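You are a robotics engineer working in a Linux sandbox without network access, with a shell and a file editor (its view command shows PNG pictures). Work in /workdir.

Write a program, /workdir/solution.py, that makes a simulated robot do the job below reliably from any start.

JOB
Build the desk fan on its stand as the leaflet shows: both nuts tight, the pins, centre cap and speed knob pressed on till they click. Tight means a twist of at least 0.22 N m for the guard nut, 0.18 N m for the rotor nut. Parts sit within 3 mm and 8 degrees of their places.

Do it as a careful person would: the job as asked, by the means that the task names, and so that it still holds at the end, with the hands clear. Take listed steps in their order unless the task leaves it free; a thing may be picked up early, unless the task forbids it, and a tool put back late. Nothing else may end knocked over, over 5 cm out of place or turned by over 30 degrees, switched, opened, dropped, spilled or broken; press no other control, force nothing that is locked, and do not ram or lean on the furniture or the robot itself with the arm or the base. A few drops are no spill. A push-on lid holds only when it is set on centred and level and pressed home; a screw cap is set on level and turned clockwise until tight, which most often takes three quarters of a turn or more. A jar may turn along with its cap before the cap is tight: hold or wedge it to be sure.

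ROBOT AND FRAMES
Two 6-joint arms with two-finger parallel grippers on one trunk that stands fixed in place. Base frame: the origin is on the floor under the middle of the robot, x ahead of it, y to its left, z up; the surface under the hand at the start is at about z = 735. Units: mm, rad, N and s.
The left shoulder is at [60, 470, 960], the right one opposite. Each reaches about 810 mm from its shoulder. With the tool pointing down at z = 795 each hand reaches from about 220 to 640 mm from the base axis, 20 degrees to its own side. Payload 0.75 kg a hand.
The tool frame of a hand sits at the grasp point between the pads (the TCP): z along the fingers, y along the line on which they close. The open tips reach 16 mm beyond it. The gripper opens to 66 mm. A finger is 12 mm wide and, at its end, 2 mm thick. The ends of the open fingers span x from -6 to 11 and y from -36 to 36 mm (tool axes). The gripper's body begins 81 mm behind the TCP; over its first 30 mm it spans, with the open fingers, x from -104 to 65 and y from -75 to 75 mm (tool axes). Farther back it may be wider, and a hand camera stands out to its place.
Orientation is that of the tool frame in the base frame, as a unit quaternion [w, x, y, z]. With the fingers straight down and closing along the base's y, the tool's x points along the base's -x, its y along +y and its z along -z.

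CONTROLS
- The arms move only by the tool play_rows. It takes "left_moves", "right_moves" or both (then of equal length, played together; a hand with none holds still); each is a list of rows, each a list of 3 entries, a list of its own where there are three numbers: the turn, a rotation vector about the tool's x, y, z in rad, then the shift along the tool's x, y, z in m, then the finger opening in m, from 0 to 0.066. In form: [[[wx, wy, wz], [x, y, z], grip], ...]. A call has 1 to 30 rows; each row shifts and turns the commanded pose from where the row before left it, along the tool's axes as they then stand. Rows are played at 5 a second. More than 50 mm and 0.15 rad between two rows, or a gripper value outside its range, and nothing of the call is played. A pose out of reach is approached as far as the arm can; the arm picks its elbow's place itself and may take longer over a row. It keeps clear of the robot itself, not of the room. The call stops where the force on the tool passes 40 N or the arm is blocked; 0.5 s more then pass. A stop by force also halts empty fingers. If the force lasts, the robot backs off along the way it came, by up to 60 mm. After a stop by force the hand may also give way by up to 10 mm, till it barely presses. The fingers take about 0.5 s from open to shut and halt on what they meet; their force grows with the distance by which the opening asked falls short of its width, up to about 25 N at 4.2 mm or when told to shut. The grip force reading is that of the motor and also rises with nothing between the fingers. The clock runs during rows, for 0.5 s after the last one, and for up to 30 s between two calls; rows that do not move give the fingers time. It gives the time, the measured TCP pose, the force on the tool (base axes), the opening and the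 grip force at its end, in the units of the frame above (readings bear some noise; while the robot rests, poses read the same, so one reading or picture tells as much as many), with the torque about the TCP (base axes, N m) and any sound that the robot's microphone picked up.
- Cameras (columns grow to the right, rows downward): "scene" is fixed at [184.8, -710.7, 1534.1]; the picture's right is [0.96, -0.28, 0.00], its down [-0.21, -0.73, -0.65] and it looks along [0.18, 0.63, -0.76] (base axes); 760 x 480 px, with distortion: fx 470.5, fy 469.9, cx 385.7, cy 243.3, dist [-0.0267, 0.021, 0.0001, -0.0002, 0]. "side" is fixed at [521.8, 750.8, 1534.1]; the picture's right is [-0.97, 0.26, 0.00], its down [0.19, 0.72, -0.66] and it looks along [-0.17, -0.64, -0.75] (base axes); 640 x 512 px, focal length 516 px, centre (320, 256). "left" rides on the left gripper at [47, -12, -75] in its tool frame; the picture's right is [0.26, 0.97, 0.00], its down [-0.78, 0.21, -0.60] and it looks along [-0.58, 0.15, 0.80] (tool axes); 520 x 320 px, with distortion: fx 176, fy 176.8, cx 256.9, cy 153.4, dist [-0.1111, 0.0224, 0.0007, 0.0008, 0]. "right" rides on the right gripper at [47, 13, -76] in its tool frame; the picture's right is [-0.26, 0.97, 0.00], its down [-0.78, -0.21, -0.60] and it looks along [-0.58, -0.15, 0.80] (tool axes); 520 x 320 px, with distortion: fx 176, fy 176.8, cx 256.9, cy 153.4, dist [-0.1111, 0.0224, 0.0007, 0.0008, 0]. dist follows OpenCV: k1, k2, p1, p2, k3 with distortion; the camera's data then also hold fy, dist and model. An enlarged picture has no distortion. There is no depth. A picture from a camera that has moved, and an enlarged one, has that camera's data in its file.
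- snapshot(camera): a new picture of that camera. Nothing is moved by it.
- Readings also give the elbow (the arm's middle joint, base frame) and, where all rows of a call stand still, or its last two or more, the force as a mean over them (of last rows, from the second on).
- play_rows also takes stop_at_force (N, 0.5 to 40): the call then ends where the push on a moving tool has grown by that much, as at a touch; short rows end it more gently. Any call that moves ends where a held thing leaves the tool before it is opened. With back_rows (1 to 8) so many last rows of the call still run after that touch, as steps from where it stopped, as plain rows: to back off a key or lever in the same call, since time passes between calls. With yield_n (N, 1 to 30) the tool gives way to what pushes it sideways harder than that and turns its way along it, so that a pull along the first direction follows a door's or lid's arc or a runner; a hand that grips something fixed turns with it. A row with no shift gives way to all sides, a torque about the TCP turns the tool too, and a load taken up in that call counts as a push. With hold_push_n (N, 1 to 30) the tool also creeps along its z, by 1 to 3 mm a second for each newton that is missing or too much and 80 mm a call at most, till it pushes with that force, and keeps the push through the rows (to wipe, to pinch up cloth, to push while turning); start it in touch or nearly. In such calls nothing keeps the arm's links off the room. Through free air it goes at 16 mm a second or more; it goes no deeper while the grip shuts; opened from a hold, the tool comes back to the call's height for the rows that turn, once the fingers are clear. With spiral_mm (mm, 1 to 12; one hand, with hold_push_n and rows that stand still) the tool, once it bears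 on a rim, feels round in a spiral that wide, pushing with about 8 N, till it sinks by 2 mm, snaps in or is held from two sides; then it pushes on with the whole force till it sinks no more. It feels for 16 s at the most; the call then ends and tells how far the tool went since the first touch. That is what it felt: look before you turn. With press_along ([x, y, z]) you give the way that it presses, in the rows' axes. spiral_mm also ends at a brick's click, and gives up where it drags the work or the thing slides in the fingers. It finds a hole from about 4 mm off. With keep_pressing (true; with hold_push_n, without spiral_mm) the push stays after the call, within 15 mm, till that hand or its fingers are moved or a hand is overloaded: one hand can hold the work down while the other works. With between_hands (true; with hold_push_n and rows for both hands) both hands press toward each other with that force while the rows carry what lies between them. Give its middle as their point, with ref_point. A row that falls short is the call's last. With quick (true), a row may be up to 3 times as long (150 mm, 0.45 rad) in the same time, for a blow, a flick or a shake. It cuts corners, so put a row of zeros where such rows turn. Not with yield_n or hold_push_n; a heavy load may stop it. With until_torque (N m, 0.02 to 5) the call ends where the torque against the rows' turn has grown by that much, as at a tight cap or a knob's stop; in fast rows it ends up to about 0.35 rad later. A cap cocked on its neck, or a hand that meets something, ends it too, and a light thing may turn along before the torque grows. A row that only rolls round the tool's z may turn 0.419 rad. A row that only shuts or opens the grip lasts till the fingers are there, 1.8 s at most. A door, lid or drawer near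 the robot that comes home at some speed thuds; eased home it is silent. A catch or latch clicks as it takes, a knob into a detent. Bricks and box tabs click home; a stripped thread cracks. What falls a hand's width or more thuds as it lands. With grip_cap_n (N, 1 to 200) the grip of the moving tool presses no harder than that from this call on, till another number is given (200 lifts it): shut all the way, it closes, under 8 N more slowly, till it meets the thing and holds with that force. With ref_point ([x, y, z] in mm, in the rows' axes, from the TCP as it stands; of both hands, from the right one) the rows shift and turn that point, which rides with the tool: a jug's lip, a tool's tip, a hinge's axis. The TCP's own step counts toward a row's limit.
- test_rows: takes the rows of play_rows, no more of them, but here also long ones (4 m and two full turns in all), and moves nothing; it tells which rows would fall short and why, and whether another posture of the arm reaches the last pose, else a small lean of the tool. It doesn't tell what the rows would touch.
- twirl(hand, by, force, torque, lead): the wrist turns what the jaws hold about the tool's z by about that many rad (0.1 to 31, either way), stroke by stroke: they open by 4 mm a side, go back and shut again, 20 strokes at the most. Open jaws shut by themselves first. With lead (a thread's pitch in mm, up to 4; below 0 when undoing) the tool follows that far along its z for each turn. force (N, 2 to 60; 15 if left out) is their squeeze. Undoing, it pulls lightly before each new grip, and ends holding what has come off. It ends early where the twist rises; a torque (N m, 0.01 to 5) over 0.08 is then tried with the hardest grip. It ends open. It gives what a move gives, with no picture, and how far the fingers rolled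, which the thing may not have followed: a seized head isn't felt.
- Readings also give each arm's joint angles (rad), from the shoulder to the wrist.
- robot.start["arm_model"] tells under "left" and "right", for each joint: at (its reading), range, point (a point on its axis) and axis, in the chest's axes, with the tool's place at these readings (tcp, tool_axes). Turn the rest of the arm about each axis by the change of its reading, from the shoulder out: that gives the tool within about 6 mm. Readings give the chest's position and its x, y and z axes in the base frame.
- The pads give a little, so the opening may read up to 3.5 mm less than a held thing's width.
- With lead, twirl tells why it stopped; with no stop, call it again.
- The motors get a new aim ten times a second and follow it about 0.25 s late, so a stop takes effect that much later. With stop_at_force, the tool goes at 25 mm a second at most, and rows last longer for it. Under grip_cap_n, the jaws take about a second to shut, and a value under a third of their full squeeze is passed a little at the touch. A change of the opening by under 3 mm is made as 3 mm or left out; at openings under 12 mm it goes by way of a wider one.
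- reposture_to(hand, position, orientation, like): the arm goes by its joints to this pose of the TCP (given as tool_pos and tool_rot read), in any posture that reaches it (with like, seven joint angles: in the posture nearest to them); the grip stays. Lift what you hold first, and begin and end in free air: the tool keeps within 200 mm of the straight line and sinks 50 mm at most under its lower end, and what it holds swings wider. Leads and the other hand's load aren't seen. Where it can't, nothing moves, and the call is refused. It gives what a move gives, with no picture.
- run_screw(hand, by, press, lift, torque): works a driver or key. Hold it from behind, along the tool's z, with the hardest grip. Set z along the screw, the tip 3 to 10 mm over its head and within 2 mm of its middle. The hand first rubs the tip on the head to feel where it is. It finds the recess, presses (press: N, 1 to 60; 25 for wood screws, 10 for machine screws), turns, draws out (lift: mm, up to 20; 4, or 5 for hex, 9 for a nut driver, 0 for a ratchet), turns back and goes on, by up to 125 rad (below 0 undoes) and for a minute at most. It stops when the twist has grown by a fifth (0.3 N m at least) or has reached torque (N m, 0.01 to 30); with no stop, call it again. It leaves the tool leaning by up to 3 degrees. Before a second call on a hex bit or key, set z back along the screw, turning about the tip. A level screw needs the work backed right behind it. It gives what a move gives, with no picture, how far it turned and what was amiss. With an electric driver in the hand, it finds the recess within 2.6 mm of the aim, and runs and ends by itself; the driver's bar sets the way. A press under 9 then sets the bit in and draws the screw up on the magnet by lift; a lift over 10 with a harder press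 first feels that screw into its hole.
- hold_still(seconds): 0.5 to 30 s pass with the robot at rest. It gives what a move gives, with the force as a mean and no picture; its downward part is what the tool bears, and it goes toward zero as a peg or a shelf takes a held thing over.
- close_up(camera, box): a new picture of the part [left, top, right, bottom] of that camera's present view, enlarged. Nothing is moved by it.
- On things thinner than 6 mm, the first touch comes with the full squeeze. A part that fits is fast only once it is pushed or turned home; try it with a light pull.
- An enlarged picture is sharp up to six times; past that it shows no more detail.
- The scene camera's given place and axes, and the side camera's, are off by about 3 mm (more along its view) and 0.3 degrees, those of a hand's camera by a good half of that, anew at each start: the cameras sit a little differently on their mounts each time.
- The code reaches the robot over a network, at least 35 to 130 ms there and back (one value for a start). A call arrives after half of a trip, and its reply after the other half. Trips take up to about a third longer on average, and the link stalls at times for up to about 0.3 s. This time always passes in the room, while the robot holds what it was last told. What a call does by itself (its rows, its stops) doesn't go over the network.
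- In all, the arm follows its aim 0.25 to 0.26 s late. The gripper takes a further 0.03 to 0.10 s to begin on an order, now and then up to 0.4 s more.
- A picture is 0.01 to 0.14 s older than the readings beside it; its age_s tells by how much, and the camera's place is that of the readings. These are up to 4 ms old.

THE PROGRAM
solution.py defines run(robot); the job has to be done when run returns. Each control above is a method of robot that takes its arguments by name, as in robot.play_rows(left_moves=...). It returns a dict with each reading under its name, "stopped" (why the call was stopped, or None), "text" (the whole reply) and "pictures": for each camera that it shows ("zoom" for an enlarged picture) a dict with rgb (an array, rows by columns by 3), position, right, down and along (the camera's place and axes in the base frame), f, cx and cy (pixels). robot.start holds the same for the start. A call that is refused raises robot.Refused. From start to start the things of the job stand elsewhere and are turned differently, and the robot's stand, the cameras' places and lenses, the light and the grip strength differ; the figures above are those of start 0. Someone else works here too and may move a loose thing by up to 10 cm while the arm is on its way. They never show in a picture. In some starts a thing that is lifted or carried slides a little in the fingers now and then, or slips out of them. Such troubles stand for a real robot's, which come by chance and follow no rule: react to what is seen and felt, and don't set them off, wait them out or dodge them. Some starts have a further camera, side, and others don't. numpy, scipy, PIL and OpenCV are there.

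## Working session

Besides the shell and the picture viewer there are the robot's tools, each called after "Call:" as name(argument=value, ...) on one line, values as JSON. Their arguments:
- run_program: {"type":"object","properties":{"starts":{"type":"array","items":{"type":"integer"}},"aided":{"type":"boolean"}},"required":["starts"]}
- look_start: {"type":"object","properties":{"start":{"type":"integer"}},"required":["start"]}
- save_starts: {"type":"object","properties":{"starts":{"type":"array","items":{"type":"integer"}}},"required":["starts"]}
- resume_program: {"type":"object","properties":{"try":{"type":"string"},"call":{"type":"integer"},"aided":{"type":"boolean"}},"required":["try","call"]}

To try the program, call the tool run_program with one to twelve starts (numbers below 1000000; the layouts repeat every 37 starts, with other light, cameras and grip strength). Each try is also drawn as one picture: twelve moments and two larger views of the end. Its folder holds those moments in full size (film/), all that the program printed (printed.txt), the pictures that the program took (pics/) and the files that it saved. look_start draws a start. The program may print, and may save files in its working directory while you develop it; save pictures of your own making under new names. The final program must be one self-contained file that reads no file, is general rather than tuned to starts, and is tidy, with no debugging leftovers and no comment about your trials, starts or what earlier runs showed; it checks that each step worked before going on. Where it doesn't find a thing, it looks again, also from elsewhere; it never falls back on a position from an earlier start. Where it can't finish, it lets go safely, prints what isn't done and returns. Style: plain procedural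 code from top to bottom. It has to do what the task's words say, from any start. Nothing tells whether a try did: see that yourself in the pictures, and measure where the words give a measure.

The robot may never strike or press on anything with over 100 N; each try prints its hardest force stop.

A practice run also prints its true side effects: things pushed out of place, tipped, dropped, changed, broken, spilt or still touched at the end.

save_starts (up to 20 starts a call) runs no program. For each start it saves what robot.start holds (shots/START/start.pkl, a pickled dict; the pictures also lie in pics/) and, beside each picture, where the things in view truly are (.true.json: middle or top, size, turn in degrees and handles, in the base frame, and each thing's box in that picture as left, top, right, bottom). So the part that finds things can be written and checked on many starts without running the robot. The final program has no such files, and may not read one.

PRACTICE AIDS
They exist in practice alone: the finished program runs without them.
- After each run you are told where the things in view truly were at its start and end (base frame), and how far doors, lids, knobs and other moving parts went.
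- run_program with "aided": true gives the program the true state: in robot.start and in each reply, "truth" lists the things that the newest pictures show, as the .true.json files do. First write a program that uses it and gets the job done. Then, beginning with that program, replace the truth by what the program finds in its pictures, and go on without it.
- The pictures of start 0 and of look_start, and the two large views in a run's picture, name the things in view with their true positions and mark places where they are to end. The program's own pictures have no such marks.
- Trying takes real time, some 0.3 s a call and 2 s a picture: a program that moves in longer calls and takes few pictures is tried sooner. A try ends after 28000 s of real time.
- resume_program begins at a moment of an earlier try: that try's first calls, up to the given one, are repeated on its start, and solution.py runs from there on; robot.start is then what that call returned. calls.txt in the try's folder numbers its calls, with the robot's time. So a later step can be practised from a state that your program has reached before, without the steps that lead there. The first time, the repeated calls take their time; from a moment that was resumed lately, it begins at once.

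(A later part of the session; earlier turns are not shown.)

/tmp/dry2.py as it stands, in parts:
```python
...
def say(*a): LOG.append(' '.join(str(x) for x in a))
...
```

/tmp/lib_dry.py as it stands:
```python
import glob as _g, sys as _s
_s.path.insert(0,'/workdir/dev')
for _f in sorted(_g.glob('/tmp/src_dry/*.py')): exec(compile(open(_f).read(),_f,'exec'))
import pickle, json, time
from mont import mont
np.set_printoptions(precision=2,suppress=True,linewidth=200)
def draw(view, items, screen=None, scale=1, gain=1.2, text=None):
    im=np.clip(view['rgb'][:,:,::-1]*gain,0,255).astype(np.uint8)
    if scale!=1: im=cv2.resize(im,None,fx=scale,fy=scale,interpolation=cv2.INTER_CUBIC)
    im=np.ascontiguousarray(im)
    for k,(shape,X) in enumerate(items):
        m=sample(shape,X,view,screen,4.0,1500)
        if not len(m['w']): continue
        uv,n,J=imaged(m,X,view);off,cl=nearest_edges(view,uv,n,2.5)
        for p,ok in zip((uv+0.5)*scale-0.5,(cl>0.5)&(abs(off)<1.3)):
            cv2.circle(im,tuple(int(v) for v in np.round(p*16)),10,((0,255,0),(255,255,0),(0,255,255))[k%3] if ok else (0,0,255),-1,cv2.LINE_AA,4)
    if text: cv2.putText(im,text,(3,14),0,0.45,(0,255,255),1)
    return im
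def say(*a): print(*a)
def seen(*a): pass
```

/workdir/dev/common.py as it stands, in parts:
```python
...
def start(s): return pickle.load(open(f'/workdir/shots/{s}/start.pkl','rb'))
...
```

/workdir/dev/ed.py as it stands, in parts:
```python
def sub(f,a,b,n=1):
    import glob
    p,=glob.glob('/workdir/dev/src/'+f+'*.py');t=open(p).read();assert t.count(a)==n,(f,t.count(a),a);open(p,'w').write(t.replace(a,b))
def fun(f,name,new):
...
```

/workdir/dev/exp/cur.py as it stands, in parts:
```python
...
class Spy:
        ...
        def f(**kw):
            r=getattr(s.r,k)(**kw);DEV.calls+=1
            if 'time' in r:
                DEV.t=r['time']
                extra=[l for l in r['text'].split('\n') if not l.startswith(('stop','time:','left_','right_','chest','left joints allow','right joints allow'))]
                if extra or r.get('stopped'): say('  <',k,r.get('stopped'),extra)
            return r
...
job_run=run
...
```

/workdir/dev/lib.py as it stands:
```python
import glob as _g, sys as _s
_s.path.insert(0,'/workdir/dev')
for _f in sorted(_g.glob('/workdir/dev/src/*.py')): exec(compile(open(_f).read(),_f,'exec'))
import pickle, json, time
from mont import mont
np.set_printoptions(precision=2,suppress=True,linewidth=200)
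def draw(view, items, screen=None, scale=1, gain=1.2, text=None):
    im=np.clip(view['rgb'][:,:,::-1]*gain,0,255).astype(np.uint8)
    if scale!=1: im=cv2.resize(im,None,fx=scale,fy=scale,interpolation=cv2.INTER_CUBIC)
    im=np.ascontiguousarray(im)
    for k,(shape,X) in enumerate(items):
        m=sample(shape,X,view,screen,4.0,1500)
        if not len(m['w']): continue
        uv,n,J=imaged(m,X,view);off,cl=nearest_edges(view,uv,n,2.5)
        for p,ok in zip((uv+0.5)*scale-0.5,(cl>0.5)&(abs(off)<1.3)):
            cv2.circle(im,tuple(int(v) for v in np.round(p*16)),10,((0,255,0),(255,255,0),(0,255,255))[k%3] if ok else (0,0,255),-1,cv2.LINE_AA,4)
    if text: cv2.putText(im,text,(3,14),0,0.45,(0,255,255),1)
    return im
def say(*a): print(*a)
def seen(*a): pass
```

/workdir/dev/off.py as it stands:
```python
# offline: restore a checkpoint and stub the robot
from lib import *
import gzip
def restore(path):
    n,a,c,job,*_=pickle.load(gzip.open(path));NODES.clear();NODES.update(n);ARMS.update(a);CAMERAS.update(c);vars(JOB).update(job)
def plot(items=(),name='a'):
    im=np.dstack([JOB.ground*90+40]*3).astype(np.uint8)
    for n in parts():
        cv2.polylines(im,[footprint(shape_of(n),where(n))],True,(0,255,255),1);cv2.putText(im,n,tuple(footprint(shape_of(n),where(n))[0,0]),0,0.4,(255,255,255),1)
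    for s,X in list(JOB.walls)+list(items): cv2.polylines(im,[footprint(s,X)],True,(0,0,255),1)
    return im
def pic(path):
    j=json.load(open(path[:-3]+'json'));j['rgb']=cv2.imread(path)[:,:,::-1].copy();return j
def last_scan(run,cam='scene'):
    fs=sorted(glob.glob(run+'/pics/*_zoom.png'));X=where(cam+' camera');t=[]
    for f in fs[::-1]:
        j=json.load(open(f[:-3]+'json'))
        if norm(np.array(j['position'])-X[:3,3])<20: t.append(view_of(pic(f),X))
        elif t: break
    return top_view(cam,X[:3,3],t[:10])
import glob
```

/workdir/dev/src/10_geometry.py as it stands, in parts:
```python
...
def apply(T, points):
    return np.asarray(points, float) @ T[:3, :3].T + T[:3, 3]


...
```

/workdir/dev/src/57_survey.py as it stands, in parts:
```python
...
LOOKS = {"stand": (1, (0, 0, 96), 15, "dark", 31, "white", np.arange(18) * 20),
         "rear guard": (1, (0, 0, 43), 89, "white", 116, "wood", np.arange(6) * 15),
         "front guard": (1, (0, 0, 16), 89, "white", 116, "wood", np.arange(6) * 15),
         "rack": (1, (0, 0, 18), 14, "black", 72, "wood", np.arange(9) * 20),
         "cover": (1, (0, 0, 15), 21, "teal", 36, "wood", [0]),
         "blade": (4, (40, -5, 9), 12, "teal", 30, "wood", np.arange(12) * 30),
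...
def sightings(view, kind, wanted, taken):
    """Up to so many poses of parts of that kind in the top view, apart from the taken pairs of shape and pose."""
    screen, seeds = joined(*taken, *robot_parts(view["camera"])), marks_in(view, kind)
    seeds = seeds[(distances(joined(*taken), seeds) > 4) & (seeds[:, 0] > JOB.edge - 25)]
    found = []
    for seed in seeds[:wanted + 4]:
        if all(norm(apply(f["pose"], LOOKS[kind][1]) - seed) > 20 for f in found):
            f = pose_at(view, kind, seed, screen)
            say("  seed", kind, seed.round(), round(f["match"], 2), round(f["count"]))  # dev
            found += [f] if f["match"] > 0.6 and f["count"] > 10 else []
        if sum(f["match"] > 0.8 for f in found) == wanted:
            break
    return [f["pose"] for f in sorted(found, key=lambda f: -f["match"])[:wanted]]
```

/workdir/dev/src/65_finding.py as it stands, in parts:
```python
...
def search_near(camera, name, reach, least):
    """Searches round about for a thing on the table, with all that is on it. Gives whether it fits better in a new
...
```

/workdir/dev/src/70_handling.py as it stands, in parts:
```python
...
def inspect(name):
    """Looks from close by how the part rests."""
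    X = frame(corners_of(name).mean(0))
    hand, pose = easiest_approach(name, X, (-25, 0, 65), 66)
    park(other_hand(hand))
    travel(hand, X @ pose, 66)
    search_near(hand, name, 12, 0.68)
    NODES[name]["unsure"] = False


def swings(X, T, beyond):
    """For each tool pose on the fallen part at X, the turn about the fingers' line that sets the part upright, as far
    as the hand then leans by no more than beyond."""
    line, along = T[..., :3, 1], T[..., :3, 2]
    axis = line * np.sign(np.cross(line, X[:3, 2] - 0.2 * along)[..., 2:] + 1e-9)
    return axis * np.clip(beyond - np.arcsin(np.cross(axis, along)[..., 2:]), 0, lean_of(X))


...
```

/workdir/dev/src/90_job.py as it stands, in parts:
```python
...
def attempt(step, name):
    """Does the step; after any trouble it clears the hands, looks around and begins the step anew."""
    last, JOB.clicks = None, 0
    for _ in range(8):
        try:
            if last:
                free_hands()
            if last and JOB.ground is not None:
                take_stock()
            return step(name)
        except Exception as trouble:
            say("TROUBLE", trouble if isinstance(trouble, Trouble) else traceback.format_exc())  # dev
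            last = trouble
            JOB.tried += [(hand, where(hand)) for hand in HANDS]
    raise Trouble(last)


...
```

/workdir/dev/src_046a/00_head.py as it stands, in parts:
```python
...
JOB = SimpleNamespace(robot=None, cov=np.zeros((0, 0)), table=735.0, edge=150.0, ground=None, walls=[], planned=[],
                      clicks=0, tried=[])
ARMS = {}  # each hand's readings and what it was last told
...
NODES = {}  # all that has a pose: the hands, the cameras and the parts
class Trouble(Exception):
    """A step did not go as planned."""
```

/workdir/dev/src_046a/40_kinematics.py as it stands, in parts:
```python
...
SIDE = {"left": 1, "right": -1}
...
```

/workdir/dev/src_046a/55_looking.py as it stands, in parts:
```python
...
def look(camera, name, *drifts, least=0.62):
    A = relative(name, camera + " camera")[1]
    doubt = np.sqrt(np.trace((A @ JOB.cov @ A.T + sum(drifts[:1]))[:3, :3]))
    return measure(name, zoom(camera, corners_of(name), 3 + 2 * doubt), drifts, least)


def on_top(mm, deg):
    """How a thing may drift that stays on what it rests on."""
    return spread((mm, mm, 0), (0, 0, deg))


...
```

```bash
cd /workdir/dev; export OMP_NUM_THREADS=1; cat > /tmp/e1.py <<'EOF'
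import sys;sys.path.insert(0,'/workdir/dev')
from ed import *
sub('00','clicks=0, tried=[])','clicks=0, tried=[], mirages=[])')
sub('70','''    search_near(hand, name, 12, 0.68)
    NODES[name]["unsure"] = False
''','''    if not (search_near(hand, name, 12, 0.68) or look(hand, name, on_top(3, 10), least=0.58)):
        JOB.mirages.append(X[:3, 3])
        del NODES[name]
        raise Trouble(f"the {name} is not where it seemed to be")
    NODES[name]["unsure"] = False
''')
sub('57','''        if all(norm(apply(f["pose"], LOOKS[kind][1]) - seed) > 20 for f in found):
''','''        if all(norm(place - seed) > 20 for place in JOB.mirages + [apply(f["pose"], LOOKS[kind][1]) for f in found]):
''')
sub('90','last, JOB.clicks = None, 0','last, JOB.clicks, JOB.mirages = None, 0, []')
EOF
python /tmp/e1.py; cat exp/none.py; cat x.sh; cat debug.py 2>/dev/null | head -80; ls; cat src/50_motion.py
```

```text
cd /workdir/dev; cat exp/base.py "$@" > exp/cur.py; python build.py exp/cur.py
D
G
L
S
T
TT
V
a1.py
a2.py
b2.py
b3.py
b3.txt
b4.py
body.py
build.py
bundle.py
chk.py
common.py
drift.py
dry.py
dry2.py
ed.py
err.py
exp
feas.py
final.py
finger.py
hy.py
hy2.py
kin0.py
leaflet.py
lib.py
mont.py
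off.py
ov.py
params.json
params0.json
plot.py
pmodels.py
rk.py
rk2.py
rk3.py
slips.py
src
src_026
src_028
src_030
src_033
src_040
src_043
src_045
src_046a
st.sh
stat.py
sv.py
sv2.py
t1.py
t2.py
t3.py
tab.py
top.py
tq.py
v.py
x.sh
# ---------------------------------------------------------------- moving an arm

# the joints that a small correction may move together
JOINT_SETS = ([0, 1, 2, 3, 4, 5], [0, 2, 3, 4, 5], [0, 1, 3, 4, 5], [0, 3, 4, 5], [0, 2, 5], [2, 4], [0, 5])


def joints_to(hand, T, slack=0.0):
    """What the joints will read when the tool truly stands at T; NaN where they pass their limits by over slack."""
    q = joints_for(hand, T @ inv(NODES[hand]["pose"])) - NODES[hand + " arm"]["pose"]
    return np.where(((q > LOWEST - slack) & (q < HIGHEST + slack)).all(-1, keepdims=True), q, np.nan)


def true_tool(hand, q):
    return tool_at(hand, q + NODES[hand + " arm"]["pose"]) @ NODES[hand]["pose"]


def between(A, B, step=10.0):
    """Poses on the straight way from A to B, without A."""
    way = gap(A, B)
    n = int(np.ceil(max(norm(way[:3]) / step, norm(way[3:]) * 250 / step, 1e-6)))
    return [nudged(A, way * k / n) for k in range(1, n + 1)]


def send(hand, aims, opening=None, **options):
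    """Plays joint aims, split into rows that are short enough."""
    arm, rows = ARMS[hand], []
    arm["opening"] = arm["opening"] if opening is None else opening
    for aim in aims:
        for n in itertools.count(1):
            poses = [tool_at(hand, arm["aim"] + (aim - arm["aim"]) * k / n) for k in range(n + 1)]
            piece = [row_between(A, B, arm["opening"]) for A, B in zip(poses, poses[1:])]
            if all(norm(turn) < 0.145 and norm(shift) < 0.045 for turn, shift, _ in piece):
                break
        rows, arm["aim"] = rows + piece, aim
    for k in range(0, len(rows), 30):
        reply = JOB.robot.play_rows(**{hand + "_moves": rows[k:k + 30]}, **options)
        take_readings(reply)
        if reply["stopped"]:
            arm["aim"] = arm["q"]
            break
    return reply


def rebase(hand, known=False):
    """In free air the aim lies within the joints' play, on a side that may be known; all beyond is drift."""
    arm, play = ARMS[hand], play_at(ARMS[hand]["q"])
    arm["side"] = np.where(known, arm["side"], np.clip((arm["aim"] - arm["q"] - SAG) / play, -1, 1))
    arm["aim"] = arm["q"] + SAG + arm["side"] * play


def lead(hand, path, opening=None, rest=0):
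    """Leads the joints along a path of readings, with aims that are ahead of it by their play."""
    arm, aims = ARMS[hand], []
    for last, q in zip([arm["q"]] + path, path):
        arm["side"] = arm["side"] + np.clip(abs(q - last) / 0.002, 0, 1) * (np.sign(q - last) - arm["side"])
        aims.append(q + SAG + arm["side"] * play_at(q))
    return send(hand, aims + aims[-1:] * rest, opening)


def follow(hand, path, opening=None, rest=0):
    """Moves through free air."""
    arm, start = ARMS[hand], ARMS[hand]["q"]
    reply = lead(hand, path, opening, rest)
    if reply["stopped"]:
        raise Trouble(f"the {hand} arm was stopped: {reply['stopped']}")
    if len(path) == 1:
        arm["side"] = np.sign(arm["q"] - start)
    unlikely = np.maximum(play_at(arm["q"]) - arm["side"] * (arm["aim"] - arm["q"] - SAG), 0)
    rebase(hand, abs(arm["q"] - start) > 0.0015 + 0.25 * unlikely)
    if "out of reach" in reply["text"] and norm(gap(tool_at(hand, arm["q"]), tool_at(hand, path[-1]))[:3]) > 5:
        raise Trouble(f"the {hand} arm fell short")


def path_through(hand, poses):
    path = joints_to(hand, np.array(poses), 0.06)
    if np.isnan(path).any():
        raise Trouble(f"out of the {hand} arm's reach")
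    return list(path)


def slide_to(hand, T, step=15.0, opening=None, rest=0):
    return follow(hand, path_through(hand, between(where(hand), T, step)), opening, rest)


def push_to(hand, T, step=3.0):
    """Like slide_to, but the tool may be held back on its way."""
    lead(hand, path_through(hand, between(where(hand), T, step)), rest=1)


def bear(hand, force, point=TIP, sideways=(0, 0)):
    """Makes the soft joints press this point of the tool down, and sideways, with so many N and with nothing else."""
    arm = ARMS[hand]
    J = jacobian(hand, arm["q"], apply(tool_at(hand, arm["q"]), point))[:3]
    twist = np.r_[sideways, -force] @ J / 1000 / STIFFNESS
    arm["side"] = np.clip(2 * twist / play_at(arm["q"]), -1, 1)
    aim = arm["q"] + SAG + arm["side"] * play_at(arm["q"]) + twist
    rows = 1 + int(norm(gap(tool_at(hand, arm["aim"]), tool_at(hand, aim))[:3]) / 6)
    return send(hand, [*np.linspace(arm["aim"], aim, rows + 1)[1:], aim])


def press(hand, point, forces, sink, over=None):
    """Bears down with one force after the other, till something clicks, or the tool's point has sunk by so many mm
    or slips aside. The point may be kept over a place."""
    start = apply(where(hand), point)
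    for force in forces:
        now = apply(where(hand), point)
        astray = (now - (start if over is None else over))[:2]
        if JOB.clicks or start[2] - now[2] >= sink or norm(astray) > 4:
            break
        reply = bear(hand, force, point, -1.2 * astray * (over is not None))
        if reply["stopped"] or "out of reach" in reply["text"]:
            break
        say("bear", force, ARMS[hand]["force"], apply(where(hand), point) - (start if over is None else over))  # dev


def settle(hand, T, within=(0.7, 1.5, 0.8), point=(0, 0, 0)):
    """Corrects the tool until its point is at T within so many mm sideways, mm in height and degrees. Gives up where
    something holds the tool up."""
    arm, heights = ARMS[hand], [0, 0]
    weights = 1 / np.array([within[0]] * 2 + [within[1]] + [within[2] * DEG] * 3)
    for _ in range(6):
        miss = gap(where(hand) @ frame(point), T @ frame(point))
        if norm(miss[:3]) > 20:
            raise Trouble(f"the {hand} hand is far from where it should be")
        if norm(miss[:2]) < within[0] and abs(miss[2]) < within[1] and norm(miss[3:]) < within[2] * DEG:
            return True
        heights.append(-miss[2])
        if min(heights[-3:]) > within[1] and heights[-1] > 0.7 * heights[-3]:
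            break
        miss[2] *= not -within[1] < miss[2] < 0
        J = jacobian(hand, arm["q"], apply(tool_at(hand, arm["q"]), point)) * weights[:, None]
        steps, costs = np.zeros((len(JOINT_SETS), 6)), []
        for step, free in zip(steps, JOINT_SETS):
            step[free] = np.linalg.solve(J[:, free].T @ J[:, free] + np.eye(len(free)) / 0.03 ** 2,
                                         J[:, free].T @ (miss * weights))
            doubt = (0.15 * play_at(arm["q"]) * abs(np.sign(step) - arm["side"]) + 0.0004) * (step != 0)
            costs.append(norm(miss * weights - J @ step) ** 2 + norm(J * doubt) ** 2)
        follow(hand, [arm["q"] + 0.8 * steps[np.argmin(costs)]])
    return False


def set_fingers(hand, opening, wait=2, **options):
    return send(hand, [ARMS[hand]["aim"]] * wait, opening, **options)
```

```bash
cd /workdir/dev; cat exp/base.py | head -90; cat build.py
```

```text
import gzip, pickle, traceback, os, time
np.set_printoptions(precision=2,suppress=True,linewidth=200)
DEV=SimpleNamespace(n=0,log=open('log.txt','w'),data=[],t=0.0,calls=0,hand=None,real=time.time())
def say(*a):
    print('%6.1f c%d'%(DEV.t,DEV.calls),*a,file=DEV.log,flush=True)
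def drawn(view, items, screen=None, text=None):
    im=view['rgb'][:,:,::-1].astype(np.float32);im=np.ascontiguousarray(np.clip(im*np.clip(110/im.mean(),1,2.5),0,255).astype(np.uint8))
    for k,(shape,X) in enumerate(items):
        m=sample(shape,X,view,screen,5.0,900)
        if not len(m['w']): continue
        uv,n,J=imaged(m,X,view);off,cl=nearest_edges(view,uv,n,2.5)
        for p,ok in zip(uv,(cl>0.5)&(abs(off)<1.3)):
            cv2.circle(im,tuple(int(v) for v in np.round(p*16)),12,(0,255,0) if ok else (0,0,255),-1,cv2.LINE_AA,4)
    if text: cv2.putText(im,text,(3,14),0,0.5,(0,255,255),1)
    return im
def seen(name,view,shape,found,screen,good,X):
    DEV.n+=1;g=gap(X,found['pose'])
    txt='%03d %s %s m%.2f n%d s%.0f %s'%(DEV.n,view['camera'],name,found['match'],found['count'],found['surprise'],'' if good else 'BAD')
    say('  see',txt,g[:3].round(1),(g[3:]/DEG).round(1))
    cv2.imwrite('v%03d.jpg'%DEV.n,drawn(view,[(shape,found['pose'])],screen,txt),[1,85])
    if view['camera'] in HANDS: DEV.data.append(dict(n=DEV.n,name=name,cam=view['camera'],q=ARMS[view['camera']]['q'].copy(),rel=inv(view['pose'])@found['pose'],R=view['pose'][:3,:3],info=found['info'],good=good,parent=NODES[name]['parent'],match=found['match']))
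def photo(camera,p,size=30,text=''):
    v=zoom(camera,np.array([p],float),size)
    if v is not None:
        DEV.n+=1;cv2.imwrite('v%03d.jpg'%DEV.n,drawn(v,[],None,'%03d %s'%(DEV.n,text)),[1,85]);say('  photo',DEV.n,camera,text)
class Spy:
    def __init__(s,r): s.r=r;s.start=r.start;s.Refused=r.Refused
    def __getattr__(s,k):
        def f(**kw):
            r=getattr(s.r,k)(**kw);DEV.calls+=1
            if 'time' in r:
                DEV.t=r['time']
                extra=[l for l in r['text'].split('\n') if not l.startswith(('stop','time:','left_','right_','chest','left joints allow','right joints allow'))]
                if extra or r.get('stopped'): say('  <',k,r.get('stopped'),extra)
            return r
        return f
KIND={'fan stand':'stand','brass spacer':'spacer','rotor hub':'hub','fan blade':'blade','hub cover':'cover','guard pin':'pin'}
def true_pose(t):
    k=KIND.get(t['name'],t['name']);X=upright(*t['centre'][:2],735,t['yaw']*DEG)
    if k=='stand': X=X@upright(0,35)
    if k=='blade': X=X@upright(-29,0)
    if k=='pin': X=X@frame((0,0,6.45),rot((0,PI/2,0)))
    return k,X
def from_truth(truth):
    n={}
    for t in truth:
        k,X=true_pose(t);n[k]=n.get(k,0)+1
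        add_node(k+(' %d'%n[k] if k in('blade','pin') else ''),None,X,spread((2,2,0.1),(0.05,0.05,0.01 if k in ROUND and k!='pin' else 3)),kind=k)
job_run=run
def main(robot): job_run(robot)
def run(robot):
    try: main(Spy(robot))
    except Exception: print(traceback.format_exc().strip().split("\n")[-1][:150]);say(traceback.format_exc())
    say('end; real',round(time.time()-DEV.real))
    pickle.dump((DEV.data,NODES,JOB.cov,ARMS,CAMERAS and {k:{a:b for a,b in v.items() if a in('pose','f','dist','centre','size')} for k,v in CAMERAS.items()}),open('state.pkl','wb'))
def checkpoint(tag):
    cams={k:{a:b for a,b in v.items() if a in('pose','f','dist','centre','size')} for k,v in CAMERAS.items()}
    job={k:v for k,v in vars(JOB).items() if k!='robot'}
    with gzip.open('ck_%s.pkl.gz'%tag.replace(' ','_'),'wb') as f: pickle.dump((NODES,ARMS,cams,job,DEV.calls,DEV.t),f)
    say('CHECKPOINT',tag,'real',round(time.time()-DEV.real))
def restore(robot,path):
    n,a,c,job,DEV.calls,DEV.t=pickle.load(gzip.open(path));NODES.update(n);ARMS.update(a);CAMERAS.update(c);vars(JOB).update(job);JOB.robot=robot
def azimuth(hand,p): return np.arctan2(*(np.array(p)-SHOULDER[hand])[1::-1])
def state(h,tag=''):
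    a=ARMS[h];say(tag,'tip',apply(where(h),TIP).round(1),'w',a['width'],'F',a['force'],'pre',gap(tool_at(h,a['q']),tool_at(h,a['aim']-SAG))[:3].round(1))
def rel(name,other='stand'):
    g=inv(where(other))@where(name);return '%s rel %s %s'%(name,g[:3,3],(rotvec(g)/DEG).round(1))
import sys,glob
parts=sorted(glob.glob('/workdir/dev/src/*.py'))
upto=sys.argv[2] if len(sys.argv)>2 else '99'
txt=''.join(open(f).read() for f in parts if f.split('/')[-1][:2]<=upto)
if len(sys.argv)>1 and sys.argv[1]!='-': txt+='\n'+open(sys.argv[1]).read()
open('/workdir/solution.py','w').write(txt.rstrip()+'\n')
compile(txt,'s','exec');print(len(txt.splitlines()),'lines')
```

```bash
cd /workdir/dev; pkill -f dry2.py; tail -n 4 /tmp/dryA.out /tmp/dryB.out; cat > exp/noside.py <<'EOF'
def main(robot):
    if int(robot.start['left_tool_pos'][0]*10)%2:
        robot.start=dict(robot.start,pictures={k:v for k,v in robot.start['pictures'].items() if k!='side'});say('NO SIDE')
    job_run(robot)
EOF
./x.sh exp/noside.py; rm -rf src_047; cp -r src src_047
```

```text
==> /tmp/dryA.out <==
147 s91 e213  [408. 100.] -15  aside 5 grips 27 75s ok [] []
149 s13 e245  [360. -20.] -165  aside 8 grips 28 62s ok ['blade 4=5.0'] []
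151 s16 e195  [290. -20.] 180  aside 5 grips 23 103s ok [] []
153 s49 e200  [295.   0.] 15  aside 5 grips 25 105s ok [] []

==> /tmp/dryB.out <==
146 s86 e201  [296.   0.] 15  aside 4 grips 24 117s ok [] []
148 s11 e199  [354. 100.] -15  aside 4 grips 26 84s ok [] []
150 s15 e293  [388. 120.] 165  aside 4 grips 25 60s ok [] []
152 s47 e248  [383. -60.] 180  aside 5 grips 26 79s ok [] []
2496 lines
```

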